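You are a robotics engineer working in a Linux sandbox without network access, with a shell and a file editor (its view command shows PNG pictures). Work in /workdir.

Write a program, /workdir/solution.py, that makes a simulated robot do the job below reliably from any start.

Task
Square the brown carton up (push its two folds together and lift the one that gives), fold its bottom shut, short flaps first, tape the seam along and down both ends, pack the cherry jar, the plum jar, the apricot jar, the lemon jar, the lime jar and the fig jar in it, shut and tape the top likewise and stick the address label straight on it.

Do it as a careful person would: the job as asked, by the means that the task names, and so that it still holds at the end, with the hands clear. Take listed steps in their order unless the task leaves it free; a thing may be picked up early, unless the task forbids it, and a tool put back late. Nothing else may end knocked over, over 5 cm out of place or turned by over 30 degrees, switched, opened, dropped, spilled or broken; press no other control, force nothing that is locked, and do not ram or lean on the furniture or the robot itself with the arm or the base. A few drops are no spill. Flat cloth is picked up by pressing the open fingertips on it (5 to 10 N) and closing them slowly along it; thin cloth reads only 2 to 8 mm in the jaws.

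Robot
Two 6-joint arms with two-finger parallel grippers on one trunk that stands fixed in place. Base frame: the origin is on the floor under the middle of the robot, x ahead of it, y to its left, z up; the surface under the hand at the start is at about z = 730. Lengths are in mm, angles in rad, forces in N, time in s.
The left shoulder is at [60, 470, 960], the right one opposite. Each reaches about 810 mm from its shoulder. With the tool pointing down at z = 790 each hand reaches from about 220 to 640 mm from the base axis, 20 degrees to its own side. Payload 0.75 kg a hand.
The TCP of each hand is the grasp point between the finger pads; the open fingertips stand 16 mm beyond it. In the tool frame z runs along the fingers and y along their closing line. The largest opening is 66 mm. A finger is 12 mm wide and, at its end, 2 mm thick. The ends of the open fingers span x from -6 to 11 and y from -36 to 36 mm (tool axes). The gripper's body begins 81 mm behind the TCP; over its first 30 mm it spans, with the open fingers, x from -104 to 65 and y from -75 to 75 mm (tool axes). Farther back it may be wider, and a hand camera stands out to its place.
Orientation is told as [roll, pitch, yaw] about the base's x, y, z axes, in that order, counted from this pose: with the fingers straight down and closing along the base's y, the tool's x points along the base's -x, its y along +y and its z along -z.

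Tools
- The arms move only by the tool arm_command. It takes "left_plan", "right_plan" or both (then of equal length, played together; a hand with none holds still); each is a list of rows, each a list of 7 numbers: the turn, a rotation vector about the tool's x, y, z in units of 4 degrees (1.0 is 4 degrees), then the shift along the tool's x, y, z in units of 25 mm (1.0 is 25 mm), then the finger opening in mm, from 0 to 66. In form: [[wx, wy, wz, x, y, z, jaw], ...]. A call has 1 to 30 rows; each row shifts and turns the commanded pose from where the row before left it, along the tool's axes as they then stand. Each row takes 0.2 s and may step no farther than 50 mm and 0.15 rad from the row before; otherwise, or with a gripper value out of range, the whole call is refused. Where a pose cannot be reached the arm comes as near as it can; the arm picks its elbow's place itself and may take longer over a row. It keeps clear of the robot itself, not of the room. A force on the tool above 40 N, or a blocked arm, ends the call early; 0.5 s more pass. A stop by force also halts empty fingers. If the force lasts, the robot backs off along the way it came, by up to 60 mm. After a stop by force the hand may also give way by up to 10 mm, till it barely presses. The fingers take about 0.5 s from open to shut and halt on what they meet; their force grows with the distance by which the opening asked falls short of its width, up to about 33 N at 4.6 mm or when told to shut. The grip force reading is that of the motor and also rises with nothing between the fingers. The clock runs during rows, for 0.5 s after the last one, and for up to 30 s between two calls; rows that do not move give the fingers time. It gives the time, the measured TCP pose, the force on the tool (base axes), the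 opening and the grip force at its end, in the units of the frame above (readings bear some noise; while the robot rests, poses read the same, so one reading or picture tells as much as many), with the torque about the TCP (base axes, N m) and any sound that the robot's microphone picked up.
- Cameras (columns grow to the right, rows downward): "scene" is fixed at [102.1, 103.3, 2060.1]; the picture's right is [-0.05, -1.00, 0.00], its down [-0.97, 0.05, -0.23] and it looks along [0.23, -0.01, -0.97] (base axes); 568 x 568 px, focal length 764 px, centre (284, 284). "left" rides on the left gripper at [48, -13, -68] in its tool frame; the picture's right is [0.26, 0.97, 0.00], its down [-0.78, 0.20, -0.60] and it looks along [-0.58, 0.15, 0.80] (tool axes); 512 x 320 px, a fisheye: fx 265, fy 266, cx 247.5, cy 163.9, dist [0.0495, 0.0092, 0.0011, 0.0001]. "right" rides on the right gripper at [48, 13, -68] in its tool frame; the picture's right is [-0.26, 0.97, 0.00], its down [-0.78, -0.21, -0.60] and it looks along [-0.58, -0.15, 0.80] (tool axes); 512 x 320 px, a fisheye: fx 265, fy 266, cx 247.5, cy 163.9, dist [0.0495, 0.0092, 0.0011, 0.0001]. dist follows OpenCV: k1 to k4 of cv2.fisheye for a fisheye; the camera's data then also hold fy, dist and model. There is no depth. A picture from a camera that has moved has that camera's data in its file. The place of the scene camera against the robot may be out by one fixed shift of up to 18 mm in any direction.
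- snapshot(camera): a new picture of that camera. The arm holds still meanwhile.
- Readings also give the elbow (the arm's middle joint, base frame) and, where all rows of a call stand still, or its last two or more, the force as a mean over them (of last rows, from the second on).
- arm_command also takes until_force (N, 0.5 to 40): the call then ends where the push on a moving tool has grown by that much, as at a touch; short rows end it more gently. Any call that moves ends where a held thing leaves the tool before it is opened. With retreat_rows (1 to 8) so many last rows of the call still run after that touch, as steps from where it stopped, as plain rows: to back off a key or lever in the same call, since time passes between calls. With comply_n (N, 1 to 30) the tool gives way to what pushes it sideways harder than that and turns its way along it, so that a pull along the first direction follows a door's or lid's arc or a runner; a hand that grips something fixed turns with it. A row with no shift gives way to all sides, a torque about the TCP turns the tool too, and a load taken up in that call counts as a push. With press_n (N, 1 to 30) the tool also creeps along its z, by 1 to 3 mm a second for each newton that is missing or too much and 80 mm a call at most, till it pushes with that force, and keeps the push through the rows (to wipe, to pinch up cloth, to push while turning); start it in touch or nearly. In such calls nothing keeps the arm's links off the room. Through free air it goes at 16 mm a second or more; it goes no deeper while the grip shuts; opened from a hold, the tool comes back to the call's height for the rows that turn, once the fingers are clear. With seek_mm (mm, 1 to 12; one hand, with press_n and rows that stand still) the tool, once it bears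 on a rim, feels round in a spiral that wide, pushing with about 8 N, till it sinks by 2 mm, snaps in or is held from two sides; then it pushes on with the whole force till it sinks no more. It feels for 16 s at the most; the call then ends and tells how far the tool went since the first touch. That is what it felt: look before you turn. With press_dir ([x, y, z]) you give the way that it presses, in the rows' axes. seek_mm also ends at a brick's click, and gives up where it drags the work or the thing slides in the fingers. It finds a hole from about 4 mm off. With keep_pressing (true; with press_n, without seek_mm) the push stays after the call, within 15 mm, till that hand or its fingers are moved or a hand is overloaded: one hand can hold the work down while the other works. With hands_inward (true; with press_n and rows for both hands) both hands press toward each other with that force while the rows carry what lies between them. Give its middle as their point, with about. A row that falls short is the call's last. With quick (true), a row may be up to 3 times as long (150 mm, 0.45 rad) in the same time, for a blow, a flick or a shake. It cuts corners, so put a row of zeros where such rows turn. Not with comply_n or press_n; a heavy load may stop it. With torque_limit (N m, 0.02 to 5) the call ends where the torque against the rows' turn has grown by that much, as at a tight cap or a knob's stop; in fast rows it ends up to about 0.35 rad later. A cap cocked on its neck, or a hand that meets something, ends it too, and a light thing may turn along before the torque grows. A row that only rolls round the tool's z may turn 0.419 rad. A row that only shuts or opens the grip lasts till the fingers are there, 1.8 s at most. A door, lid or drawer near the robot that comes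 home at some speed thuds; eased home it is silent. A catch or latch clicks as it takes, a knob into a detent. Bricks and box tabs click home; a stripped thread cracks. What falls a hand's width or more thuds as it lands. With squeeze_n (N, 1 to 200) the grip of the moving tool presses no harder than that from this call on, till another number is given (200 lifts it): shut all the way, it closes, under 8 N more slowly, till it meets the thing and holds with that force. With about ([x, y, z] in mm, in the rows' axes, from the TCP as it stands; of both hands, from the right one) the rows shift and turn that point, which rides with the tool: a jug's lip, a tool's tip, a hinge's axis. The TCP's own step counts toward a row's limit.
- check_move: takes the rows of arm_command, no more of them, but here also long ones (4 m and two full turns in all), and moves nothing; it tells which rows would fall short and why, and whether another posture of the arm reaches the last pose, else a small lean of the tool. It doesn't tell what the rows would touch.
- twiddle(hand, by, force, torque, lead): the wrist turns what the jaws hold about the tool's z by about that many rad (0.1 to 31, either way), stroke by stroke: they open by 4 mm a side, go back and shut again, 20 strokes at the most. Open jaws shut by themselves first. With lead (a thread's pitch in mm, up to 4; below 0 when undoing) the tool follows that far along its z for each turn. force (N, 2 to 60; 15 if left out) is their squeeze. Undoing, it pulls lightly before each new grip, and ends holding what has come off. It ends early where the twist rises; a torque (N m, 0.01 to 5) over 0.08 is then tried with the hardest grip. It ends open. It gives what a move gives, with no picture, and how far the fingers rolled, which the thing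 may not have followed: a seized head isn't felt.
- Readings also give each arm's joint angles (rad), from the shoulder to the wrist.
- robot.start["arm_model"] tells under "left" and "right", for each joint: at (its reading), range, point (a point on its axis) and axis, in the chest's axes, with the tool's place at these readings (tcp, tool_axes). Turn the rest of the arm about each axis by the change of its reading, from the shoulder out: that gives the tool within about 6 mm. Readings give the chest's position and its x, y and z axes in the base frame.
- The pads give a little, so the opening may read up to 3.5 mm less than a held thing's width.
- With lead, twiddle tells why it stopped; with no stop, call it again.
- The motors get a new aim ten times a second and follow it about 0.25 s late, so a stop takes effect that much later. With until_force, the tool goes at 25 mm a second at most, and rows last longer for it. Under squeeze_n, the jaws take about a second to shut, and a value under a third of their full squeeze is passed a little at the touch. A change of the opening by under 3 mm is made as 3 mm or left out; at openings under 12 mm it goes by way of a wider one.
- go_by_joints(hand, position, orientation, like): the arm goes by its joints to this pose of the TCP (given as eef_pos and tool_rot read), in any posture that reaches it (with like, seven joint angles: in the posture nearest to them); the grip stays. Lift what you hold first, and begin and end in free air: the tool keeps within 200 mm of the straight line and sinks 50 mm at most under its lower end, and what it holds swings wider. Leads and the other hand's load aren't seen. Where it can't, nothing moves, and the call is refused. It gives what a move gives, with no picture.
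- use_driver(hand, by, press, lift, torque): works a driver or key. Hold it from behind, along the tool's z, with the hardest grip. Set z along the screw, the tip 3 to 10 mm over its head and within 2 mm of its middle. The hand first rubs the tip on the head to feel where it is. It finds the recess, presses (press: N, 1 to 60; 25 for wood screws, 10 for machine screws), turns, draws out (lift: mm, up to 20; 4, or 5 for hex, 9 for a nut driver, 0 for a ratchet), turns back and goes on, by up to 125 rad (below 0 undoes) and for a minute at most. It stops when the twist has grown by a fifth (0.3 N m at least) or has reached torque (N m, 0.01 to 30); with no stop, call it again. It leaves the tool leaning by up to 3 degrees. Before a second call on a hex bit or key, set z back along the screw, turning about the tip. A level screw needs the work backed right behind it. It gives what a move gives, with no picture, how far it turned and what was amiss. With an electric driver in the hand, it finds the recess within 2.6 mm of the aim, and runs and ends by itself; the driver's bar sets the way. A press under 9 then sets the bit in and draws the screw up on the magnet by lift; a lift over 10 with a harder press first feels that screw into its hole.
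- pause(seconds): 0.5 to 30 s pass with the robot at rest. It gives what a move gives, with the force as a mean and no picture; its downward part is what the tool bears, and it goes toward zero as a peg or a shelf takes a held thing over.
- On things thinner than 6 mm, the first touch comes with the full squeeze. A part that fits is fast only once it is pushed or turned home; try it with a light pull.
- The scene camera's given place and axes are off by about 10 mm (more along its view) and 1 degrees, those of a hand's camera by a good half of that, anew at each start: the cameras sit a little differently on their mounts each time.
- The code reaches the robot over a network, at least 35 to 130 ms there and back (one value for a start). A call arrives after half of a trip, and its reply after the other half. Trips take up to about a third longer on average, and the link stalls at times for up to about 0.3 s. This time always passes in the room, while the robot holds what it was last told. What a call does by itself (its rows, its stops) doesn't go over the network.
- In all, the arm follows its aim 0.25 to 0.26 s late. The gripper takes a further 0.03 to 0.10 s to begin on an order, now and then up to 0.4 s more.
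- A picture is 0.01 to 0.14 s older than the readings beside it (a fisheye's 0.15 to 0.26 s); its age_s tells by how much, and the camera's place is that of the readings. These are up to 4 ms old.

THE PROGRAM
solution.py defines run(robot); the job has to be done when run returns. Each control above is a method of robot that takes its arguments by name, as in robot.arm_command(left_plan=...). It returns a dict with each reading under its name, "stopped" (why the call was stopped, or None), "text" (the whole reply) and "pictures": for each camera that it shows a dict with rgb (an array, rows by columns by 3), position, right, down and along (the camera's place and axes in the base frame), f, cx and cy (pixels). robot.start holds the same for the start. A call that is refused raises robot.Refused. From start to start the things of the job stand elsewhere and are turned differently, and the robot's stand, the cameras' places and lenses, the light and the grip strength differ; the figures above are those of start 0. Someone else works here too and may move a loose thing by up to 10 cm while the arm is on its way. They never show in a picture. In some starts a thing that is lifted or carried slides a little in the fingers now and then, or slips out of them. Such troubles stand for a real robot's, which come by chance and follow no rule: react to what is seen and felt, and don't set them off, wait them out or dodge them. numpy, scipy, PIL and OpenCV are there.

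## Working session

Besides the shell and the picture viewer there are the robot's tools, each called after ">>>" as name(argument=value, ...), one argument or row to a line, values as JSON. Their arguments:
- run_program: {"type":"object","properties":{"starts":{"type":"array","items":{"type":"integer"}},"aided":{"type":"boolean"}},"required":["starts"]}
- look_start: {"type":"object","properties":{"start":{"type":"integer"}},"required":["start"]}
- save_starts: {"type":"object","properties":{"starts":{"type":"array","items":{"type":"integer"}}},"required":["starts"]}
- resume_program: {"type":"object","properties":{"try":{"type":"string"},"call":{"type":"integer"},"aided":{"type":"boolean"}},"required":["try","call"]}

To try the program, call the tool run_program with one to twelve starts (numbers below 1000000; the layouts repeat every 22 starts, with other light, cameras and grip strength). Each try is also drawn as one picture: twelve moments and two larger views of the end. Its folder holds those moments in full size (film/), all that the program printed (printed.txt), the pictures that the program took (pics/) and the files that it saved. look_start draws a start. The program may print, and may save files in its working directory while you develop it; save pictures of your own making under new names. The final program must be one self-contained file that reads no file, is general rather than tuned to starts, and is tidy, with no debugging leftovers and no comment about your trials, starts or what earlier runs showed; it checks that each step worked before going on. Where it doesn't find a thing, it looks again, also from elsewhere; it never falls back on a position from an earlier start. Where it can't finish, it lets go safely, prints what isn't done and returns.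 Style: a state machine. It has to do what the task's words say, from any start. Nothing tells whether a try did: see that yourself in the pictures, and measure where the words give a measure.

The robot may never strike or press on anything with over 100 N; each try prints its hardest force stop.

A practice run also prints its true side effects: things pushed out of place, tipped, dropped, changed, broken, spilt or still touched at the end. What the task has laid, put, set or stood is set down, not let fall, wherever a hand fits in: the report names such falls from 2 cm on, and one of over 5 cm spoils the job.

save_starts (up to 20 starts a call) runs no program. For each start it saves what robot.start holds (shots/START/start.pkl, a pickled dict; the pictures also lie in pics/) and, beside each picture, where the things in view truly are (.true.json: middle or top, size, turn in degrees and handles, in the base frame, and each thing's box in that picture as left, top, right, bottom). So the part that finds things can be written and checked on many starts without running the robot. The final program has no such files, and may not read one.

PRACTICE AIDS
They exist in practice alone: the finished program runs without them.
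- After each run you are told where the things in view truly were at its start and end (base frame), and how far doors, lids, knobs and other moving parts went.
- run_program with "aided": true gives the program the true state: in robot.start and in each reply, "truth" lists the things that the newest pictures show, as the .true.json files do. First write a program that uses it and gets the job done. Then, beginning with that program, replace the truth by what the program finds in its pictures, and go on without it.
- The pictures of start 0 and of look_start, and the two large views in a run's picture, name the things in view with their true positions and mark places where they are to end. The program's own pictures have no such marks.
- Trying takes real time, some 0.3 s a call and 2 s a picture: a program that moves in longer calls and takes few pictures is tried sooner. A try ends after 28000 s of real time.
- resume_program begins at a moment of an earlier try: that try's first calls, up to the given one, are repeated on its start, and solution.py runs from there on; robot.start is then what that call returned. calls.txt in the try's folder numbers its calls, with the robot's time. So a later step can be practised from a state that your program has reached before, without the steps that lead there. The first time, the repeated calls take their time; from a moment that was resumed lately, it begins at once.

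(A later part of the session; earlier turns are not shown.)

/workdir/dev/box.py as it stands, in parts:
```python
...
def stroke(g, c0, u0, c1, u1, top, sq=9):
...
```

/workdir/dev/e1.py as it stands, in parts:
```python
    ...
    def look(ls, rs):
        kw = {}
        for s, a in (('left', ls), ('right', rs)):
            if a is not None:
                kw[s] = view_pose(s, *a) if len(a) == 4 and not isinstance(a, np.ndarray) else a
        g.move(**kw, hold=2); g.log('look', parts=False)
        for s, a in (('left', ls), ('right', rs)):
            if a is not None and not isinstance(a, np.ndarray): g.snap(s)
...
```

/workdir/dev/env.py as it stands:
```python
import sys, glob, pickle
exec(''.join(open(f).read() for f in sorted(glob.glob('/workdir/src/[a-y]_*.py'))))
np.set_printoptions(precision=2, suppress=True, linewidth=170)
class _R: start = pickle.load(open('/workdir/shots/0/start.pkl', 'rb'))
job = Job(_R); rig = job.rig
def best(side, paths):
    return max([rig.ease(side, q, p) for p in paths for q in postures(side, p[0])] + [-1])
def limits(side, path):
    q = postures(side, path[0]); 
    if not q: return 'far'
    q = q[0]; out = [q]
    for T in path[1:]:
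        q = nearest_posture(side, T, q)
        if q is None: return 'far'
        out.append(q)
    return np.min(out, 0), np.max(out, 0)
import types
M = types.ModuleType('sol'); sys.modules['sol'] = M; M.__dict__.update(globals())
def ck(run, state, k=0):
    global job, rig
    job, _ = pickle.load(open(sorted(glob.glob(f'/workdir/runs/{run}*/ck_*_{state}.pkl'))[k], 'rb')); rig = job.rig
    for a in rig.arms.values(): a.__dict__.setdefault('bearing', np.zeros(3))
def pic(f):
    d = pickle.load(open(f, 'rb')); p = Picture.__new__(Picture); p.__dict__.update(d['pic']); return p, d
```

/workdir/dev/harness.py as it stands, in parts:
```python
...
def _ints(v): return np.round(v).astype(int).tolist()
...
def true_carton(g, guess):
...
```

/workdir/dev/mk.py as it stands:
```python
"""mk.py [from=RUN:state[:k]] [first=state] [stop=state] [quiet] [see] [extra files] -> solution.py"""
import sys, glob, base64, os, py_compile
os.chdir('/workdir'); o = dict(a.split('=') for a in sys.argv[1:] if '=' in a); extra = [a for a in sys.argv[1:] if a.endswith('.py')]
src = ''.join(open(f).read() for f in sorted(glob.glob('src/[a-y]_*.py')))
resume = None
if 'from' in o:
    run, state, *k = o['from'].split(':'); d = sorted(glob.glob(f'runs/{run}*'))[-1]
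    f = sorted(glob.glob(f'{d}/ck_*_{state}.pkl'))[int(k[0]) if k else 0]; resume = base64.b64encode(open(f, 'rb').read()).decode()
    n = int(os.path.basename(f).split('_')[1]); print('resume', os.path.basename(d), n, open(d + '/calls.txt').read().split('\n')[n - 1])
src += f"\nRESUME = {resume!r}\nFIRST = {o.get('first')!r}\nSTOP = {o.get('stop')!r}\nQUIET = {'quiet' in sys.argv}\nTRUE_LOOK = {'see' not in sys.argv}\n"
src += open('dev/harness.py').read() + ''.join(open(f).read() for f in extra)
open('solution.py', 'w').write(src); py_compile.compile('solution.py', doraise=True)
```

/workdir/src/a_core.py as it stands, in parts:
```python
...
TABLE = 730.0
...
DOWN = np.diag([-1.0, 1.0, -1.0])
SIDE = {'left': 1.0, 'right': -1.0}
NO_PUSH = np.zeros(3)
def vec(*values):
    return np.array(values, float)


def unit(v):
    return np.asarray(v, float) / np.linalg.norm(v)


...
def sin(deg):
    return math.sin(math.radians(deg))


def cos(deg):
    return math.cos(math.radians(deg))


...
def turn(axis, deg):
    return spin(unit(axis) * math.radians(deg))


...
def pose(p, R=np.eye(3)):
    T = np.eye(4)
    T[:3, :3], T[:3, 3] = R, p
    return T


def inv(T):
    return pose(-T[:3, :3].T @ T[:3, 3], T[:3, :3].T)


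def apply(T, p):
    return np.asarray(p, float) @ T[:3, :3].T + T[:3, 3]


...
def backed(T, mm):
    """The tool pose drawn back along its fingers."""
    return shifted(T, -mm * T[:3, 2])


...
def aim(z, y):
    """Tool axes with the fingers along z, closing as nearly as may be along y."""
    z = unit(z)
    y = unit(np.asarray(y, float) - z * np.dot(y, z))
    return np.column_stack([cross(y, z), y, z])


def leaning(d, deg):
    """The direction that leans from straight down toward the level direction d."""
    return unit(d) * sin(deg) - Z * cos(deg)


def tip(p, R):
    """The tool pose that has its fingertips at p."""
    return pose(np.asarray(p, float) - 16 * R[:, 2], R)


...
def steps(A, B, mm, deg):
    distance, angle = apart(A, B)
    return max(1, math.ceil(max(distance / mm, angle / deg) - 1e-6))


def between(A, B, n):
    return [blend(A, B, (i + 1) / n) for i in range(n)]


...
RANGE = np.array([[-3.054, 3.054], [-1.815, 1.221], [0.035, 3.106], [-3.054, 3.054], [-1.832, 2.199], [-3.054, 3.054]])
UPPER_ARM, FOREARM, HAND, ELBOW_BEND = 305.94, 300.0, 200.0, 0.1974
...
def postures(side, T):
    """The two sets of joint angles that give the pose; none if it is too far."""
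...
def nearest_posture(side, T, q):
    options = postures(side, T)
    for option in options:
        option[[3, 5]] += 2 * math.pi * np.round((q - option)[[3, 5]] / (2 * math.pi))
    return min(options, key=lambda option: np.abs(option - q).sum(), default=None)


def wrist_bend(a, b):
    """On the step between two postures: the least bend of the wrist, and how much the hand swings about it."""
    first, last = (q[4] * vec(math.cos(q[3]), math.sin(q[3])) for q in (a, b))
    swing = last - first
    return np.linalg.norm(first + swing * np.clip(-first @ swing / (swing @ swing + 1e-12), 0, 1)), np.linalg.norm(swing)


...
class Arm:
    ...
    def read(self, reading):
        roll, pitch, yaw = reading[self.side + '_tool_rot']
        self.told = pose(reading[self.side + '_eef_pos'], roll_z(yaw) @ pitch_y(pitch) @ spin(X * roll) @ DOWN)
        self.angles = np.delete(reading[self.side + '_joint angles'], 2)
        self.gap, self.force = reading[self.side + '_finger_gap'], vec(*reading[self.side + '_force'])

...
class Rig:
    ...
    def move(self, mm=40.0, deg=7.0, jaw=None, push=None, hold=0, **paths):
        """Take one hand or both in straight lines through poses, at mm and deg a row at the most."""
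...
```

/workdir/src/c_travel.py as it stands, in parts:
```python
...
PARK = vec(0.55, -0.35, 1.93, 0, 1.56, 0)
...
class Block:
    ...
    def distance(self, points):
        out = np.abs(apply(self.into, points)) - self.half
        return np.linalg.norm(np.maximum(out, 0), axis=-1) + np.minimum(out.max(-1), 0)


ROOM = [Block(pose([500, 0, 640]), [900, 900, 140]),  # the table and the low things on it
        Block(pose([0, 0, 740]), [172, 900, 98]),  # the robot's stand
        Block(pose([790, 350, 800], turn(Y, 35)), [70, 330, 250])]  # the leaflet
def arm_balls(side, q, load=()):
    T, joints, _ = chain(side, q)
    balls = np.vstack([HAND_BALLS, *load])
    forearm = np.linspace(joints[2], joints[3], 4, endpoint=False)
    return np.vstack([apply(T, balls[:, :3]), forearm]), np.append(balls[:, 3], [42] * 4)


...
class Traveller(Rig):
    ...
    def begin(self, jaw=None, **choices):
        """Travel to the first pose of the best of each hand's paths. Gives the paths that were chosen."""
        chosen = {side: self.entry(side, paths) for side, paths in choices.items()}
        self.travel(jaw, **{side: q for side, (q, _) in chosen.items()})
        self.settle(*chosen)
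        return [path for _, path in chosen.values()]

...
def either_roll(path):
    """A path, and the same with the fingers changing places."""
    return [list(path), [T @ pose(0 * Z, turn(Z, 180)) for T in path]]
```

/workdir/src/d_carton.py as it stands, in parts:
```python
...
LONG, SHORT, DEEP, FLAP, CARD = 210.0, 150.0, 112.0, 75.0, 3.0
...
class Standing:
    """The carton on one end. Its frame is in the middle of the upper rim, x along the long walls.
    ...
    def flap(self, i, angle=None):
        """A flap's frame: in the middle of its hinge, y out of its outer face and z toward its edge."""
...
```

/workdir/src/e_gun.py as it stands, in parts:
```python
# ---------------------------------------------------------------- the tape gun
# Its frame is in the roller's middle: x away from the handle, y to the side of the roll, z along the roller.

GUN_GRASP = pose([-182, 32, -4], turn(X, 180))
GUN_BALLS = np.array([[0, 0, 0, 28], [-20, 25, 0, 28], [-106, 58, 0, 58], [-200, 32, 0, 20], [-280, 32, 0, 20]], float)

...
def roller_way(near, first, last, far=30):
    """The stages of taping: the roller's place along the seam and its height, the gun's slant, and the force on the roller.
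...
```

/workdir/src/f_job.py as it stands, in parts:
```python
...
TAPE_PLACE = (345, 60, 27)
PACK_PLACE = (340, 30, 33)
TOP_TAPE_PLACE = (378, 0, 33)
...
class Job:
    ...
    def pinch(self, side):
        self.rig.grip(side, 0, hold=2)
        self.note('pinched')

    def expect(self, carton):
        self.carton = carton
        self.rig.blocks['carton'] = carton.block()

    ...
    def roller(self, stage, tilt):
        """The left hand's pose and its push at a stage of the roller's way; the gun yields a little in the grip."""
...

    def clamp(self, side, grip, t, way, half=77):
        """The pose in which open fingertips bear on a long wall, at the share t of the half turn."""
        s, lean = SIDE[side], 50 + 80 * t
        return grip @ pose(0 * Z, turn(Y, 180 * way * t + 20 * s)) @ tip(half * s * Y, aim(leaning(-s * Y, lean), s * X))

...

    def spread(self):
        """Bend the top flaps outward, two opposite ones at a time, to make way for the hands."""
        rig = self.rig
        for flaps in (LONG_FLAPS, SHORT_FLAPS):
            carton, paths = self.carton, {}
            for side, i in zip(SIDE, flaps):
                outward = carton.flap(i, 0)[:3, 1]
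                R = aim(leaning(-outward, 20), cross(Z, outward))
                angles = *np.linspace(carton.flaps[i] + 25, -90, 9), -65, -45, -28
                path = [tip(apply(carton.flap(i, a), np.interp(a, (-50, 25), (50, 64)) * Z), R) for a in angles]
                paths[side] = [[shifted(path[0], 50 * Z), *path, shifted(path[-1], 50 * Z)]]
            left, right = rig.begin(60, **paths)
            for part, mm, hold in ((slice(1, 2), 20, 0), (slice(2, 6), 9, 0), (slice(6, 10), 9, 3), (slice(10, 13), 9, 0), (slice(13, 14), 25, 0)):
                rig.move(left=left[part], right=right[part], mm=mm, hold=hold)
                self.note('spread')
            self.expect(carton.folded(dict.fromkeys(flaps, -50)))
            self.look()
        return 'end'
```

View /workdir/v/a.png

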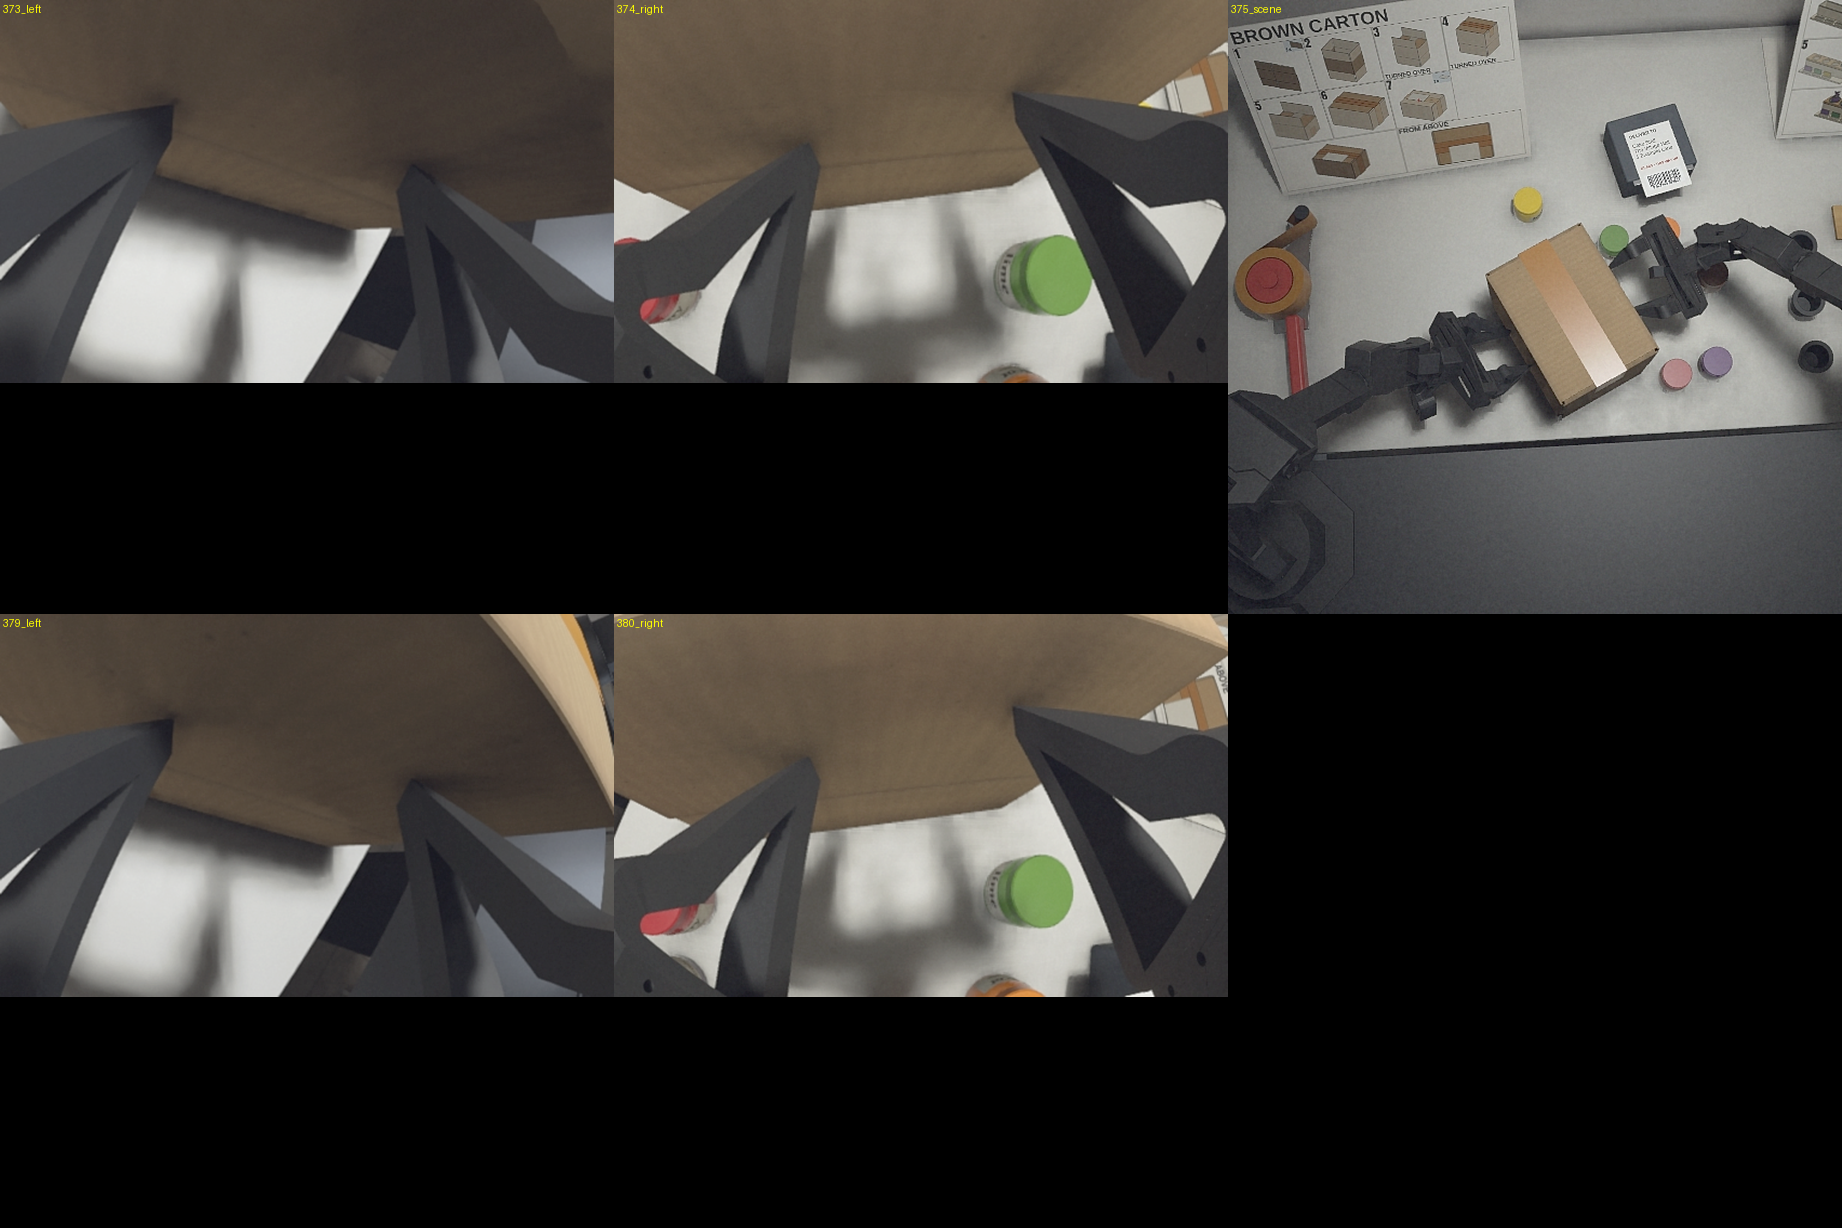

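```bash
cd /workdir && cat > dev/x6.py <<'E'

def _flip(self):
    rig = self.rig
    for lean, roll, jaw in ((88, None, 66), (55, 0, 66), (70, 1, 66)):
        self.look(park=False); start = self.carton.values[:3]
        def path(side):
            s = SIDE[side]
            def hand(height, half=77): return pose([*start[:2], height], turn(Z, start[2])) @ tip(half * s * Y, aim(leaning(-s * Y, lean), s * X))
            P = either_roll([hand(930, 135), hand(865, 100), hand(865, 80), hand(875, 80), hand(890, 80)])
            return P if roll is None else [p for p in P if (p[0][2, 0] > 0) == bool(roll)]
        try: left, right = rig.begin(jaw, **{side: path(side) for side in SIDE})
        except Trouble as e: print(lean, roll, e); continue
        print(lean, roll, rig['left'].goal, rig['right'].goal, left[0][2, 0], right[0][2, 0])
        rig.move(left=left[1], right=right[1], mm=20)
        rig.move(left=left[2], right=right[2], mm=6)
        across = unit(right[2][:3, 3] - left[2][:3, 3])
        rig.move(left=[left[2]] * 3, right=[right[2]] * 3, push={s: 12 * SIDE[s] * across for s in SIDE}, hold=1); self.note('sq')
        for s in SIDE: print(s, _ints(apply(inv(true_carton(rig, self.carton).T), apply(rig[s].at, [[0, 34, 16], [0, -34, 16]]))))
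        rig.move(left=left[4], right=right[4], mm=4, hold=1); self.note('up')
        rig.move(left=left[2], right=right[2], mm=4, hold=1)
        rig.move(left=left[1], right=right[1], mm=8, push=NO_PUSH); rig.move(left=left[0], right=right[0], mm=20)
    return 'end'
Job.flip = _flip
E
python3 dev/mk.py from=070:end first=flip dev/x6.py
```

```text
resume 070_start0 300 300 535.5 s snapshot
```

>>> resume_program(
  try="070_start0",
  call=300,
  aided=true,
)

```text
start 0: the program ran to its end; ended at 594 s after 36 calls; force stops 0; side effects: none; picture: runs/073_start0/film.png
truly, at the start (base frame, mm): cherry jar middle [352.0, -91.0, 753.0], turned 42.0 degrees; brown carton inside top [357.0, 255.0, 808.0], turned -90.0 degrees; plum jar middle [296.0, -181.0, 753.0], turned 144.0 degrees; apricot jar middle [512.0, -121.0, 753.0], turned -179.0 degrees; lemon jar middle [577.0, 97.0, 753.0], turned -28.0 degrees; lime jar middle [504.0, -38.0, 753.0], turned -81.0 degrees; fig jar middle [438.0, -191.0, 753.0], turned 176.0 degrees; address label middle [624.0, -114.0, 805.0], turned -76.0 degrees; brown carton back wall middle [406.0, 105.0, 741.0], turned to 178.0 degrees (shut 90.0, open 0.0); brown carton back bottom flap middle [312.0, 105.0, 741.0], turned to 0.0 degrees (shut 90.0, open 0.0); brown carton right wall middle [406.0, 75.0, 734.0], turned to 2.0 degrees (shut 90.0, open 0.0); brown carton right bottom flap middle [316.0, 75.0, 734.0], turned to -0.0 degrees (shut 90.0, open 0.0); brown carton back top flap middle [500.0, 105.0, 741.0], turned to 0.0 degrees (shut 90.0, open 0.0); brown carton left wall middle [407.0, 285.0, 738.0], turned to 2.0 degrees (shut 90.0, open 0.0); brown carton front bottom flap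 middle [313.0, 255.0, 732.0], turned to 0.0 degrees (shut 90.0, open 0.0); brown carton left bottom flap middle [317.0, 285.0, 738.0], turned to 0.0 degrees (shut 90.0, open 0.0)
truly, at the end (base frame, mm): brown carton middle [321.0, 120.0, 861.0], turned -153.0 degrees; cherry jar middle [281.0, -117.0, 753.0], turned 42.0 degrees; brown carton inside top [356.0, 51.0, 911.0], turned -153.0 degrees; plum jar middle [296.0, -181.0, 753.0], turned 144.0 degrees; apricot jar middle [512.0, -121.0, 753.0], turned -179.0 degrees; lemon jar middle [577.0, 97.0, 753.0], turned -28.0 degrees; lime jar middle [504.0, -38.0, 753.0], turned -81.0 degrees; fig jar middle [423.0, -182.0, 754.0], turned -173.0 degrees; address label middle [624.0, -114.0, 805.0], turned -76.0 degrees; brown carton back wall middle [390.0, -18.0, 861.0], turned to 90.2 degrees (shut 90.0, open 0.0); brown carton front bottom flap middle [338.0, 86.0, 917.0], turned to 90.2 degrees (shut 90.0, open 0.0); brown carton back bottom flap middle [373.0, 16.0, 917.0], turned to 90.1 degrees (shut 90.0, open 0.0); brown carton left bottom flap middle [417.0, 82.0, 913.0], turned to 89.9 degrees (shut 90.0, open 0.0); brown carton right bottom flap middle [294.0, 20.0, 913.0], turned to 89.9 degrees (shut 90.0, open 0.0); brown carton back top flap middle [390.0, -17.0, 768.0], turned to 1.1 degrees (shut 90.0, open 0.0); brown carton front top flap middle [321.0, 119.0, 768.0], turned to 0.7 degrees (shut 90.0, open 0.0)
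truly, parts that move: brown carton back wall turns from 90 (shut) to 0 (open) degrees: 178 at the start, 90.2 to 178 on the way, 90.2 at the end; brown carton back bottom flap turns from 90 (shut) to 0 (open) degrees: 0 at the start, 0 to 90.3 on the way, 90.1 at the end; brown carton right wall turns from 90 (shut) to 0 (open) degrees: 2 at the start, 2 to 2 on the way, 2 at the end; brown carton right bottom flap turns from 90 (shut) to 0 (open) degrees: -0 at the start, -0 to 90 on the way, 89.9 at the end; brown carton back top flap turns from 90 (shut) to 0 (open) degrees: 0 at the start, 0 to 1.5 on the way, 1.1 at the end; brown carton left wall turns from 90 (shut) to 0 (open) degrees: 2 at the start, 2 to 2 on the way, 2 at the end; brown carton front bottom flap turns from 90 (shut) to 0 (open) degrees: 0 at the start, 0 to 90.3 on the way, 90.2 at the end; brown carton left bottom flap turns from 90 (shut) to 0 (open) degrees: 0 at the start, 0 to 90 on the way, 89.9 at the end
flip @300
  [535] look S[355,52,27,0,90,90,90,90] t[-0.0,0.0,917.02]
88 None [0.67 0.25 2.76 2.72 1.42 0.05] [0.43 0.84 1.38 1.51 1.59 0.93] 0.9993908270190958 0.9993908270190958
  [547] sq L e[1,-2,0] 0d F[-8,16,2] g66 R e[1,1,3] 1d F[4,-12,4] g66 S[356,52,27,0,90,90,90,90] t[0.0,-0.0,917.26]
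left [[-35, 78, -51], [33, 79, -52]]
right [[34, -79, -48], [-34, -79, -49]]
  [550] up L e[-1,-1,1] 0d F[-2,5,-7] g66 R e[-2,2,-1] 0d F[10,-4,-4] g66 S[355,53,27,0,90,90,90,90] t[-0.0,-0.03,940.39]
  [554] look S[356,53,27,0,90,90,90,90] t[0.0,-0.0,917.26]
55 0 [ 0.74 -0.21  2.57  2.02  0.32 -2.25] [ 0.51  0.63  1.33  1.    1.33 -1.87] -0.8191520442889918 -0.8191520442889918
  [567] sq L e[-3,-3,-5] 1d F[-8,13,0] g66 R e[4,1,2] 1d F[2,-12,2] g66 S[357,52,26,0,90,90,90,90] t[-0.0,0.0,917.34]
left [[28, 81, -58], [-40, 80, -57]]
right [[-29, -80, -51], [39, -79, -50]]
  [569] up L e[-3,-2,-5] 1d F[-6,11,-5] g66 R e[2,0,1] 0d F[4,-10,-4] g66 S[357,52,27,0,90,90,90,90] t[0.0,0.0,917.35]
  [574] look S[357,54,27,0,90,90,90,90] t[-0.0,0.0,917.25]
70 1 [ 0.67 -0.08  2.7   2.54  0.76  0.3 ] [0.46 0.7  1.37 1.26 1.41 1.09] 0.9396926207859084 0.9396926207859084
  [587] sq L e[-2,-1,-5] 1d F[-9,15,2] g66 R e[5,-1,3] 1d F[7,-12,2] g66 S[358,52,26,0,90,90,90,90] t[-0.0,0.0,917.36]
left [[-38, 82, -57], [30, 83, -57]]
right [[39, -81, -49], [-29, -81, -49]]
  [589] up L e[-1,-2,1] 0d F[-4,11,-6] g66 R e[4,-4,0] 1d F[10,-10,-3] g66 S[359,50,26,0,90,90,90,90] t[0.0,0.0,917.25]
```

```bash
cd /workdir && sed -i 's/for lean, roll, jaw in .*/for lean, roll, jaw in ((87, 0, 66), (81, 0, 66), (72, 0, 66), (83, 1, 66), (77, 1, 66)):/; s/hand(930, 135), hand(865, 100), hand(865, 80), hand(875, 80), hand(890, 80)/hand(930, 135), hand(885, 100), hand(885, 80), hand(895, 80), hand(905, 80)/; /for s in SIDE: print(s, _ints/d' dev/x6.py && python3 dev/mk.py from=070:end first=flip dev/x6.py
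```

```text
resume 070_start0 300 300 535.5 s snapshot
```

>>> resume_program(
  try="070_start0",
  call=300,
  aided=true,
)

```text
start 0: the program ran to its end; ended at 627 s after 64 calls; force stops 0; side effects: none; picture: runs/074_start0/film.png
truly, at the start (base frame, mm): cherry jar middle [352.0, -91.0, 753.0], turned 42.0 degrees; brown carton inside top [357.0, 255.0, 808.0], turned -90.0 degrees; plum jar middle [296.0, -181.0, 753.0], turned 144.0 degrees; apricot jar middle [512.0, -121.0, 753.0], turned -179.0 degrees; lemon jar middle [577.0, 97.0, 753.0], turned -28.0 degrees; lime jar middle [504.0, -38.0, 753.0], turned -81.0 degrees; fig jar middle [438.0, -191.0, 753.0], turned 176.0 degrees; address label middle [624.0, -114.0, 805.0], turned -76.0 degrees; brown carton back wall middle [406.0, 105.0, 741.0], turned to 178.0 degrees (shut 90.0, open 0.0); brown carton back bottom flap middle [312.0, 105.0, 741.0], turned to 0.0 degrees (shut 90.0, open 0.0); brown carton right wall middle [406.0, 75.0, 734.0], turned to 2.0 degrees (shut 90.0, open 0.0); brown carton right bottom flap middle [316.0, 75.0, 734.0], turned to -0.0 degrees (shut 90.0, open 0.0); brown carton back top flap middle [500.0, 105.0, 741.0], turned to 0.0 degrees (shut 90.0, open 0.0); brown carton left wall middle [407.0, 285.0, 738.0], turned to 2.0 degrees (shut 90.0, open 0.0); brown carton front bottom flap middle [313.0, 255.0, 732.0], turned to 0.0 degrees (shut 90.0, open 0.0); brown carton left bottom flap middle [317.0, 285.0, 738.0], turned to 0.0 degrees (shut 90.0, open 0.0)
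truly, at the end (base frame, mm): brown carton middle [315.0, 124.0, 861.0], turned -155.0 degrees; cherry jar middle [281.0, -117.0, 753.0], turned 42.0 degrees; brown carton inside top [348.0, 55.0, 911.0], turned -155.0 degrees; plum jar middle [296.0, -181.0, 753.0], turned 144.0 degrees; apricot jar middle [512.0, -121.0, 753.0], turned -179.0 degrees; lemon jar middle [577.0, 97.0, 753.0], turned -28.0 degrees; lime jar middle [504.0, -38.0, 753.0], turned -81.0 degrees; fig jar middle [438.0, -191.0, 753.0], turned 176.0 degrees; address label middle [624.0, -114.0, 805.0], turned -76.0 degrees; brown carton back wall middle [381.0, -15.0, 861.0], turned to 90.2 degrees (shut 90.0, open 0.0); brown carton front bottom flap middle [332.0, 89.0, 917.0], turned to 90.2 degrees (shut 90.0, open 0.0); brown carton back bottom flap middle [364.0, 19.0, 917.0], turned to 90.1 degrees (shut 90.0, open 0.0); brown carton left bottom flap middle [410.0, 84.0, 913.0], turned to 89.9 degrees (shut 90.0, open 0.0); brown carton right bottom flap middle [286.0, 25.0, 913.0], turned to 89.9 degrees (shut 90.0, open 0.0); brown carton back top flap middle [381.0, -15.0, 768.0], turned to 0.7 degrees (shut 90.0, open 0.0); brown carton front top flap middle [315.0, 124.0, 768.0], turned to 0.2 degrees (shut 90.0, open 0.0)
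truly, parts that move: brown carton back wall turns from 90 (shut) to 0 (open) degrees: 178 at the start, 90.2 to 178 on the way, 90.2 at the end; brown carton back bottom flap turns from 90 (shut) to 0 (open) degrees: 0 at the start, 0 to 90.3 on the way, 90.1 at the end; brown carton right wall turns from 90 (shut) to 0 (open) degrees: 2 at the start, 2 to 89.8 on the way, 89.8 at the end; brown carton right bottom flap turns from 90 (shut) to 0 (open) degrees: -0 at the start, -0 to 90 on the way, 89.9 at the end; brown carton back top flap turns from 90 (shut) to 0 (open) degrees: 0 at the start, 0 to 1.5 on the way, 0.7 at the end; brown carton left wall turns from 90 (shut) to 0 (open) degrees: 2 at the start, 2 to 89.8 on the way, 89.8 at the end; brown carton front bottom flap turns from 90 (shut) to 0 (open) degrees: 0 at the start, 0 to 90.3 on the way, 90.2 at the end; brown carton left bottom flap turns from 90 (shut) to 0 (open) degrees: 0 at the start, 0 to 90 on the way, 89.9 at the end
flip @300
  [535] look S[355,52,27,0,90,90,90,90] t[-0.0,0.0,917.02]
87 0 [ 0.67  0.23  2.76 -0.43 -1.38  0.06] [ 0.43  0.83  1.38  1.5   1.58 -2.21] -0.9986295347545739 -0.9986295347545739
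  [553] sq L e[1,-2,0] 0d F[-9,14,5] g66 R e[0,1,-1] 0d F[2,-14,3] g66 S[357,52,28,0,90,90,90,90] t[-0.0,0.0,917.24]
  [555] up L e[0,-1,2] 1d F[-1,6,-8] g66 R e[-2,1,-5] 0d F[11,-4,-4] g66 S[355,53,27,0,90,90,90,90] t[-0.01,-0.04,936.26]
  [559] look S[353,55,27,0,90,90,90,90] t[0.0,0.0,917.24]
81 0 [ 0.66  0.1   2.77 -0.47 -1.17  0.12] [ 0.44  0.78  1.39  1.42  1.51 -2.16] -0.9876883405951378 -0.9876883405951378
  [566] sq L e[0,-2,-1] 1d F[-8,13,3] g66 R e[2,2,2] 1d F[1,-14,2] g66 S[355,55,27,0,90,90,90,90] t[0.0,0.0,917.25]
  [567] up L e[-2,-2,0] 0d F[-1,5,-7] g66 R e[-2,1,0] 1d F[10,-2,-4] g66 S[352,55,27,0,90,90,90,90] t[-0.0,-0.02,937.05]
  [572] look S[352,55,26,0,90,90,90,90] t[0.0,-0.0,917.25]
72 0 [ 0.66 -0.06  2.73 -0.59 -0.84  0.27] [ 0.46  0.7   1.42  1.3   1.41 -2.09] -0.9510565162951536 -0.9510565162951536
  [579] sq L e[1,-2,-2] 1d F[-8,14,2] g66 R e[3,1,1] 1d F[7,-11,2] g66 S[353,54,26,0,90,90,90,90] t[-0.0,0.0,917.24]
  [581] up L e[0,-2,0] 1d F[-6,11,-6] g66 R e[3,1,4] 1d F[10,-9,-3] g66 S[353,54,26,0,90,90,90,90] t[0.0,0.0,917.36]
  [586] look S[354,55,26,0,90,90,90,90] t[0.0,0.0,917.25]
83 1 [0.63 0.14 2.76 2.63 1.24 0.11] [0.44 0.78 1.42 1.46 1.51 0.95] 0.992546151641322 0.992546151641322
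  [607] sq L e[-1,0,-1] 0d F[-8,15,2] g66 R e[1,3,0] 1d F[1,-13,4] g66 S[353,56,26,0,90,90,90,90] t[-0.0,-0.0,917.25]
  [608] up L e[-3,-1,1] 0d F[-1,5,-7] g66 R e[-1,2,-2] 1d F[10,-3,-5] g66 S[351,56,26,0,90,90,90,90] t[-0.0,-0.03,937.37]
  [613] look S[351,57,26,0,90,90,90,90] t[0.0,-0.0,917.25]
77 1 [0.63 0.02 2.76 2.58 1.03 0.2 ] [0.46 0.72 1.44 1.38 1.44 0.99] 0.9743700647852352 0.9743700647852352
  [621] sq L e[-1,-1,0] 0d F[-9,17,7] g66 R e[2,0,0] 0d F[-1,-16,3] g66 S[352,57,25,0,90,90,90,90] t[-0.0,0.0,917.25]
  [622] up L e[0,-2,1] 1d F[0,8,-7] g66 R e[2,-1,-2] 1d F[10,-6,-4] g66 S[352,56,25,0,90,90,90,90] t[0.01,-0.02,937.33]
```

```bash
cd /workdir && python3 - <<'E'
s=open('src/f_job.py').read()
a=s.index("    def clamp(self, side"); b=s.index("    def spread(self):")
s=s[:a]+'''    def stroke(self, side, quarter, way):
        """A hand's poses as it comes to a long wall, gives the carton a quarter turn and leaves it.

        The fingertips have a hold on the card only while they are nearly square to it.
        """
        s, start, end = SIDE[side], self.carton.values[:3], vec(*PACK_PLACE)
        grip = vec(-35 * way, 0, -46) if quarter else vec(-6 * way, 0, 11)

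        def hand(t, lift, half=78):
            a = 90 * (quarter + t)
            x, y, yaw = start + a / 180 * (end - start)
            height = TABLE + 106 * sin(a) + (131 * cos(a) if a < 90 else -59 * cos(a))
            tube = pose([x, y, height + lift], turn(Z, yaw)) @ pose(30 * way * sin(a) * X, turn(Y, way * a))
            return tube @ pose(grip, turn(Y, -90 * way * (quarter + 1))) @ tip(half * s * Y, aim(leaning(-s * Y, 90 - 7 * t), s * X))

        return [hand(0, 50, 125), hand(0, 0, 102), hand(0, 0), hand(0, 20), *[hand(t, 25) for t in np.linspace(0.125, 1, 8)],
                hand(1, -2), hand(1, 2, 102), hand(1, 50, 125)]

    def flip(self):
        """Press the long walls between both hands and turn the carton over, a quarter turn at a time."""
        rig = self.rig

        def ease(way):
            return min(max(rig.ease(side, q, path) for q in postures(side, path[0]) or [PARK])
                       for side in SIDE for path in (self.stroke(side, 0, way), self.stroke(side, 1, way)))

        way = max((1, -1), key=ease)
        for quarter in (0, 1):
            left, right = rig.begin(66, **{side: [self.stroke(side, quarter, way)] for side in SIDE})
            squeeze = {side: -14 * SIDE[side] * self.carton.v for side in SIDE}
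            rig.move(left=left[1], right=right[1], mm=20)
            rig.move(left=left[2], right=right[2], mm=6)
            rig.move(left=[left[2]] * 3, right=[right[2]] * 3, push=squeeze, hold=1)
            self.note('squeezed')
            rig.move(left=left[3:8], right=right[3:8], mm=10, deg=5)
            self.note('turning')
            rig.move(left=left[8:12], right=right[8:12], mm=10, deg=5)
            self.note('turned')
            rig.move(left=left[12], right=right[12], mm=6, hold=1)
            self.note('down')
            rig.move(left=left[13], right=right[13], mm=6, push=NO_PUSH)
            rig.move(left=left[14], right=right[14], mm=20)
            self.note('off')
        self.expect(Standing(*PACK_PLACE, 0, 0, 0, 0, 0, rim=TABLE + CARD + DEEP))
        self.look()
        return 'spread'

'''+s[b:]
open('src/f_job.py','w').write(s)
E
cat > dev/t_a.py <<'E'
exec(open('/workdir/dev/env.py').read())
for place in ((345, 60, 27), (356, 52, 28), (365, 60, 38), (355, 55, 32)):
  job.carton = Standing(*place, 0, 90, 90, 90, 90, rim=917)
  for way in (1, -1):
    print(place, way, [[round(float(rig.ease(side, q, p)), 2) for q in postures(side, p[0])] for side in SIDE for p in (job.stroke(side, 0, way), job.stroke(side, 1, way))])
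for way in (1, -1):
  for k in (0, 1):
    p = job.stroke('right', k, way); print(way, k, [(np.round(p[i][:3, 3]).tolist(), round(p[i][2, 0], 2)) for i in (2, 12)])
E
python3 dev/t_a.py
```

```text
(345, 60, 27) 1 [[-0.12, 0.05], [-0.1, -0.02], [-1.12, 0.1], [-1.12, 0.08]]
(345, 60, 27) -1 [[-0.14, -0.1], [-0.3, -0.19], [0.24, 0.24], [0.19, 0.19]]
(356, 52, 28) 1 [[-0.12, 0.08], [-0.1, -0.02], [-1.15, 0.08], [-1.12, 0.08]]
(356, 52, 28) -1 [[-0.15, -0.08], [-0.3, -0.19], [0.21, 0.21], [0.17, 0.17]]
(365, 60, 38) 1 [[-0.27, -0.01], [-0.25, -0.02], [-1.31, -0.07], [-1.12, 0.08]]
(365, 60, 38) -1 [[-0.12, -0.12], [-0.3, -0.19], [-0.05, -0.05], [0.06, 0.06]]
(355, 55, 32) 1 [[-0.11, -0.0], [-0.25, -0.02], [-1.19, 0.04], [-1.12, 0.08]]
(355, 55, 32) -1 [[-0.25, -0.11], [-0.3, -0.19], [0.14, 0.14], [0.14, 0.14]]
1 0 [([400.0, -28.0, 872.0], np.float64(-0.0)), ([433.0, -15.0, 842.0], np.float64(-0.99))]
1 1 [([385.0, -45.0, 871.0], np.float64(-0.0)), ([420.0, -30.0, 835.0], np.float64(-0.99))]
-1 0 [([410.0, -22.0, 872.0], np.float64(-0.0)), ([363.0, -59.0, 842.0], np.float64(-0.99))]
-1 1 [([412.0, -28.0, 871.0], np.float64(-0.0)), ([362.0, -68.0, 835.0], np.float64(-0.99))]
```

```bash
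cd /workdir && python3 - <<'E'
s=open('src/e_gun.py').read()
s=s.replace("GUN_GRASP = pose([-182, 32, -4], turn(X, 180))","""def gun_grip(droop):
    \"\"\"The gun's pose in the tool's axes when it hangs so far from square to the fingers.\"\"\"
    return pose(-4 * Z, turn(Y, -droop) @ turn(X, 180)) @ pose([182, -32, 0])


GUN_GRASP = inv(gun_grip(35))  # slanted, so that the gun's weight can turn it but little before its handle meets the hand""")
s=s.replace("along the roller.\n\ndef","along the roller.\n\n\ndef")
open('src/e_gun.py','w').write(s)
E
cat > dev/scan.py <<'E'
exec(open('/workdir/dev/env.py').read())
class Done(Exception): pass
def scan(fn, carton):
    """eases of all begin() calls in fn"""
    log = []
    def begin(jaw=None, **choices):
        out = []
        for side, paths in choices.items():
            e = [(rig.ease(side, q, p), k, j) for k, p in enumerate(paths) for j, q in enumerate(postures(side, p[0]))] or [(-1, 0, 0)]
            v, k, j = max(e, key=lambda t: t[0] - 0.05 * t[2]); log.append(f'{side[0]}{v:.2f}' + ('f' if j else '')); out.append(paths[k])
        return out
    rig.begin = begin
    for n in ('move', 'grip', 'park', 'settle'): setattr(rig, n, lambda *a, **k: None)
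    job.look = job.note = job.feel_gun = lambda *a, **k: None
    job.carton = carton
    job.expect = lambda c: None
    fn(); return ' '.join(log)
def tape_ease(carton, droops=(33, 42)):
    job.carton = carton; out = []
    for d in droops:
        job.gun_grip = gun_grip(d); path = [job.roller(s, 0)[0] for part in roller_way(97, 92, 80).values() for s in part]
        out.append(max([rig.ease('left', q, path) for q in postures('left', path[0])] + [-1]))
    return ' '.join(f'{v:.2f}' for v in out)
E
cat > dev/t_a.py <<'E'
exec(open('/workdir/dev/scan.py').read())
for yaw in (15, 25, 35, 45):
  for x, y in ((345, 30), (345, -10), (375, 30), (375, -10), (400, -10)):
    S = lambda *f: Standing(x, y, yaw, 0, *f, rim=845)
    print((x, y, yaw), 'spr', scan(job.spread, S(0, 0, 0, 0)), '| short', scan(job.fold_short, S(-45, -45, -45, -45)), '| long', scan(job.fold_long, S(85, -45, 85, -45)), '| last', scan(job.fold_last, S(85, -45, 85, 31)),
          '| press', scan(job.press_long, S(85, 31, 85, 31)), '| hold', scan(job.hold_shut, S(85, 51, 85, 51)), '| tape', tape_ease(S(85, 51, 85, 51)))
E
timeout 550 python3 dev/t_a.py
```

```text
(345, 30, 15) spr l0.35 r0.35 l-1.00 r0.18 | short l-1.00 r0.10 | long r-0.15 l-1.00 | last r-1.00 | press l0.35 r0.35 | hold r0.35 | tape -1.00 -1.00
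(345, -10, 15) spr l0.32 r0.35 l-1.00 r0.18 | short l-1.00 r0.10 | long r-0.15 l-1.00 | last r0.09f | press l0.35 r0.35 | hold r0.35 | tape -1.00 -1.00
(375, 30, 15) spr l0.35 r0.35 l-1.00 r0.35 | short l-1.00 r0.32 | long r-0.01 l-1.00 | last r-0.09 | press l0.35 r0.35 | hold r0.31 | tape -1.00 -1.00
(375, -10, 15) spr l0.35 r0.35 l-1.00 r0.35 | short l-1.00 r0.32 | long r-0.01 l-1.00 | last r0.10f | press l0.35 r0.35 | hold r0.35 | tape -1.00 -1.00
(400, -10, 15) spr l0.35 r0.35 l-1.00 r0.35 | short l-1.00 r0.35 | long r0.10 l-1.00 | last r0.13f | press l0.35 r0.35 | hold r0.33 | tape -1.00 -1.00
(345, 30, 25) spr l0.13 r0.35 l-1.00 r0.21 | short l-1.00 r0.16 | long r-0.09 l0.26 | last r0.10f | press l0.20 r0.35 | hold r0.28 | tape 0.23 0.11
(345, -10, 25) spr l0.06 r0.35 l-1.00 r0.21 | short l-1.00 r0.16 | long r-0.09 l-1.00 | last r0.10f | press l0.11 r0.35 | hold r0.35 | tape 0.18 0.01
(375, 30, 25) spr l0.19 r0.35 l-1.00 r0.35 | short l-1.00 r0.35 | long r0.10 l-1.00 | last r0.11f | press l0.29 r0.35 | hold r0.19 | tape 0.09 -1.00
(375, -10, 25) spr l0.12 r0.35 l-1.00 r0.35 | short l-1.00 r0.35 | long r0.10 l-1.00 | last r0.11f | press l0.21 r0.35 | hold r0.29 | tape 0.01 -1.00
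(400, -10, 25) spr l0.17 r0.35 l-1.00 r0.35 | short l-1.00 r0.35 | long r0.01 l-1.00 | last r0.16f | press l0.28 r0.35 | hold r0.21 | tape -1.00 -1.00
(345, 30, 35) spr l-0.03 r0.35 l0.33 r0.28 | short l-1.00 r0.27 | long r-1.50 l0.35 | last r0.10f | press l-0.02 r0.35 | hold r0.15 | tape 0.33 0.35
(345, -10, 35) spr l0.03 r0.35 l-1.00 r0.28 | short l-1.00 r0.27 | long r-1.45 l0.30 | last r0.10f | press l0.06 r0.35 | hold r0.27 | tape 0.35 0.35
(375, 30, 35) spr l-0.07 r0.35 l-1.00 r0.35 | short l-1.00 r0.35 | long r-1.43 l0.30 | last r0.18f | press l-0.08f r0.32 | hold r-0.00 | tape 0.35 0.28
(375, -10, 35) spr l-0.04 r0.35 l-1.00 r0.35 | short l-1.00 r0.35 | long r-1.38 l-1.00 | last r0.18f | press l-0.04f r0.35 | hold r0.17 | tape 0.33 0.24
(400, -10, 35) spr l-0.08 r0.35 l-1.00 r0.35 | short l-1.00 r0.35 | long r-1.32 l-1.00 | last r0.26f | press l-0.09 r0.34 | hold r0.05 | tape 0.24 0.12
(345, 30, 45) spr l0.24 r0.35 l0.35 r0.34 | short l0.35 r0.35 | long r-1.23 l0.35 | last r0.19f | press l0.35 r0.28 | hold r-1.00 | tape 0.30 0.35
(345, -10, 45) spr l0.28 r0.35 l0.35 r0.30 | short l0.28 r0.35 | long r-1.18 l0.35 | last r0.19f | press l0.35 r0.35 | hold r0.14 | tape 0.35 0.35
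(375, 30, 45) spr l0.16 r-1.00 l0.35 r0.26 | short l0.23 r0.35 | long r-1.15 l0.35 | last r0.22f | press l0.25 r0.17 | hold r-1.00 | tape 0.34 0.35
(375, -10, 45) spr l0.21 r0.35 l0.29 r0.22 | short l0.11 r0.29 | long r-1.09 l0.33 | last r0.22f | press l0.34 r0.28 | hold r-0.04 | tape 0.35 0.35
(400, -10, 45) spr l0.16 r0.27 l-1.00 r0.15 | short l-1.00 r0.22 | long r-1.02 l0.24 | last r0.26f | press l0.26 r0.19 | hold r-1.00 | tape 0.35 0.35
```

```bash
cd /workdir && cat >> dev/scan.py <<'E'
def why(side, q, path):
    w = {}
    for A, B in zip(path[:1] + path, path):
        for T in between(A, B, steps(A, B, 40, 8)):
            last, q = q, nearest_posture(side, T, q)
            if q is None: return 'far'
            points, radii = arm_balls(side, q, rig.loads[side])
            d = {f'q{i}': min(q[i] - RANGE[i, 0], RANGE[i, 1] - q[i]) for i in range(6)}
            d['elbow'] = (60 + math.sin(q[0]) * math.sin(q[1] + ELBOW_BEND) * UPPER_ARM) / 100 if side == 'left' and q[0] > 0 else 1
            d['bend'] = 2 * wrist_bend(last, q)[0] - 0.1
            for k, b in zip(('stand', 'leaflet'), ROOM[1:]): d[k] = 0.1 + np.min(b.distance(points) - radii) / 100
            for k, v in d.items(): w[k] = min(w.get(k, 9), v)
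    return ' '.join(f'{k}={v:.2f}' for k, v in w.items() if v < 0.3)
E
cat > dev/t_a.py <<'E'
exec(open('/workdir/dev/scan.py').read())
for place, end in (((345, 60, 27), (380, 90, 12)), ((362, 60, 30), (385, 70, 12))):
  PACK_PLACE = end
  job.carton = Standing(*place, 0, 90, 90, 90, 90, rim=917)
  for way in (1, -1):
    for side in SIDE:
      for k in (0, 1):
        p = job.stroke(side, k, way); print(place, way, side, k, [why(side, q, p) for q in postures(side, p[0])])
E
python3 dev/t_a.py
```

```text
(345, 60, 27) 1 left 0 ['q3=0.21 q5=-0.26 stand=0.05', 'q4=0.15 stand=0.05']
(345, 60, 27) 1 left 1 ['q5=-0.39 stand=0.23', 'q4=0.22 stand=0.23']
(345, 60, 27) 1 right 0 ['q1=0.17 q5=-1.03', 'q1=0.17 q4=0.26']
(345, 60, 27) 1 right 1 ['q1=0.21 q5=-0.92', 'q1=0.21']
(345, 60, 27) -1 left 0 ['q3=0.26 q5=-0.15 stand=0.11', 'q4=0.17 stand=0.11']
(345, 60, 27) -1 left 1 ['q5=-0.07', 'q4=0.28']
(345, 60, 27) -1 right 0 ['q1=0.24', 'q1=0.24 q4=0.26']
(345, 60, 27) -1 right 1 ['q1=0.25', 'q1=0.25']
(362, 60, 30) 1 left 0 ['q3=0.15 q5=-0.27 stand=0.06', 'q4=0.17 stand=0.06']
(362, 60, 30) 1 left 1 ['q5=-0.40 stand=0.27', 'q4=0.25 stand=0.27']
(362, 60, 30) 1 right 0 ['q1=0.13 q5=-1.07', 'q1=0.13 q4=0.21']
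(362, 60, 30) 1 right 1 ['q1=0.23 q5=-0.91', 'q1=0.23']
(362, 60, 30) -1 left 0 ['q3=0.20 q5=-0.12 stand=0.13', 'q4=0.19 stand=0.13']
(362, 60, 30) -1 left 1 ['q5=-0.04', 'q4=0.30']
(362, 60, 30) -1 right 0 ['q1=0.15', 'q1=0.15 q4=0.21']
(362, 60, 30) -1 right 1 ['q1=0.22', 'q1=0.22']
```

```bash
cd /workdir && python3 - <<'E'
s=open('src/f_job.py').read()
a=s.index("    def stroke(self, side"); b=s.index("            squeeze = {side: -14")
s=s[:a]+'''    def stroke(self, side, quarter):
        """A hand's poses as it comes to a long wall, gives the carton a quarter turn toward itself and leaves it.

        The fingertips have a hold on the card only while they are nearly square to it.
        """
        s, start = SIDE[side], self.carton.values[:3]
        grip = vec(45, 0, -46) if quarter else vec(6, 0, 22)

        def hand(t, lift, half=78):
            a = 90 * (quarter + t)
            x, y, yaw = start + min(a / 90, 1) * (FLIP_PLACE - start)
            height = TABLE + 106 * sin(a) + (131 * cos(a) if a < 90 else -59 * cos(a))
            tube = pose([x, y, height + lift], turn(Z, yaw)) @ pose(-30 * sin(a) * X, turn(Y, -a))
            return tube @ pose(grip, turn(Y, 90 * (quarter + 1))) @ tip(half * s * Y, aim(leaning(-s * Y, 90 - 7 * t), s * X))

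        return [hand(0, 50, 115), hand(0, 0, 98), hand(0, 0), hand(0, 20), *[hand(t, 25) for t in np.linspace(0.125, 1, 8)],
                hand(1, -2), hand(1, 2, 98), hand(1, 50, 115)]

    def flip(self):
        """Press the long walls between both hands and turn the carton over, a quarter turn at a time."""
        rig = self.rig
        for quarter in (0, 1):
            left, right = rig.begin(48, **{side: [self.stroke(side, quarter)] for side in SIDE})
'''+s[b:]
s=s.replace("squeeze = {side: -14 * SIDE[side] * self.carton.v for side in SIDE}","squeeze = {side: 14 * path[2][:3, 2] for side, path in zip(SIDE, (left, right))}")
s=s.replace("""        self.expect(Standing(*PACK_PLACE, 0, 0, 0, 0, 0, rim=TABLE + CARD + DEEP))
        self.look()
        return 'spread'
""","""        self.expect(Standing(*FLIP_PLACE, 0, 0, 0, 0, 0, rim=TABLE + CARD + DEEP))
        self.look()
        return 'draw_near'

    def draw_near(self):
        \"\"\"Take the carton by a long flap and draw it to where both hands reach into it.\"\"\"
        rig, carton = self.rig, self.carton
        placed = Standing(*PACK_PLACE, 0, *carton.flaps, rim=carton.rim)
        path = [flap @ pose(60 * Z, DOWN) for flap in (carton.flap(1), placed.flap(1))]
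        path, = rig.begin(40, left=either_roll([backed(path[0], 55), *path, backed(path[-1], 55)]))
        rig.move(left=path[1], mm=20, hold=1)
        self.pinch('left')
        rig.move(left=path[2], mm=12, deg=4, hold=1)
        rig.grip('left', 40, hold=1)
        rig.move(left=path[3], mm=25)
        self.expect(placed)
        self.look()
        return 'spread'
""")
s=s.replace("PACK_PLACE = (340, 30, 33)","FLIP_PLACE = (385, 90, 12)\nPACK_PLACE = (337, 28, 45)")
open('src/f_job.py','w').write(s)
E
cat > dev/t_a.py <<'E'
exec(open('/workdir/dev/scan.py').read())
for place in ((345, 60, 27), (362, 60, 30), (350, 55, 35)):
  job.carton = Standing(*place, 0, 90, 90, 90, 90, rim=917)
  for side in SIDE:
      for k in (0, 1):
        p = job.stroke(side, k); print(place, side, k, [why(side, q, p) for q in postures(side, p[0])], np.round([p[2][2, 3], p[12][2, 3], p[12][2, 0]], 1))
E
python3 dev/t_a.py;  python3 dev/mk.py from=070:end first=flip
```

```text
(345, 60, 27) left 0 ['q3=0.26 q5=-0.08 stand=0.21', 'q4=0.22 stand=0.21'] [883.  841.9  -1. ]
(345, 60, 27) left 1 ['q5=-0.08', ''] [881.  834.9  -1. ]
(345, 60, 27) right 0 ['q1=0.26', 'q1=0.26 q4=0.28'] [883.  841.9  -1. ]
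(345, 60, 27) right 1 ['q1=0.30', 'q1=0.30'] [881.  834.9  -1. ]
(362, 60, 30) left 0 ['q3=0.20 q5=-0.08 stand=0.22', 'q4=0.24 stand=0.22'] [883.  841.9  -1. ]
(362, 60, 30) left 1 ['q5=-0.08', ''] [881.  834.9  -1. ]
(362, 60, 30) right 0 ['q1=0.18', 'q1=0.18 q4=0.22'] [883.  841.9  -1. ]
(362, 60, 30) right 1 ['q1=0.30', 'q1=0.30'] [881.  834.9  -1. ]
(350, 55, 35) left 0 ['q3=-0.06 q5=-0.08 stand=0.10', 'q4=0.20 stand=0.10'] [883.  841.9  -1. ]
(350, 55, 35) left 1 ['q5=-0.08', ''] [881.  834.9  -1. ]
(350, 55, 35) right 0 ['q1=0.13', 'q1=0.13 q4=0.15'] [883.  841.9  -1. ]
(350, 55, 35) right 1 ['q1=0.30', 'q1=0.30'] [881.  834.9  -1. ]
resume 070_start0 300 300 535.5 s snapshot
```

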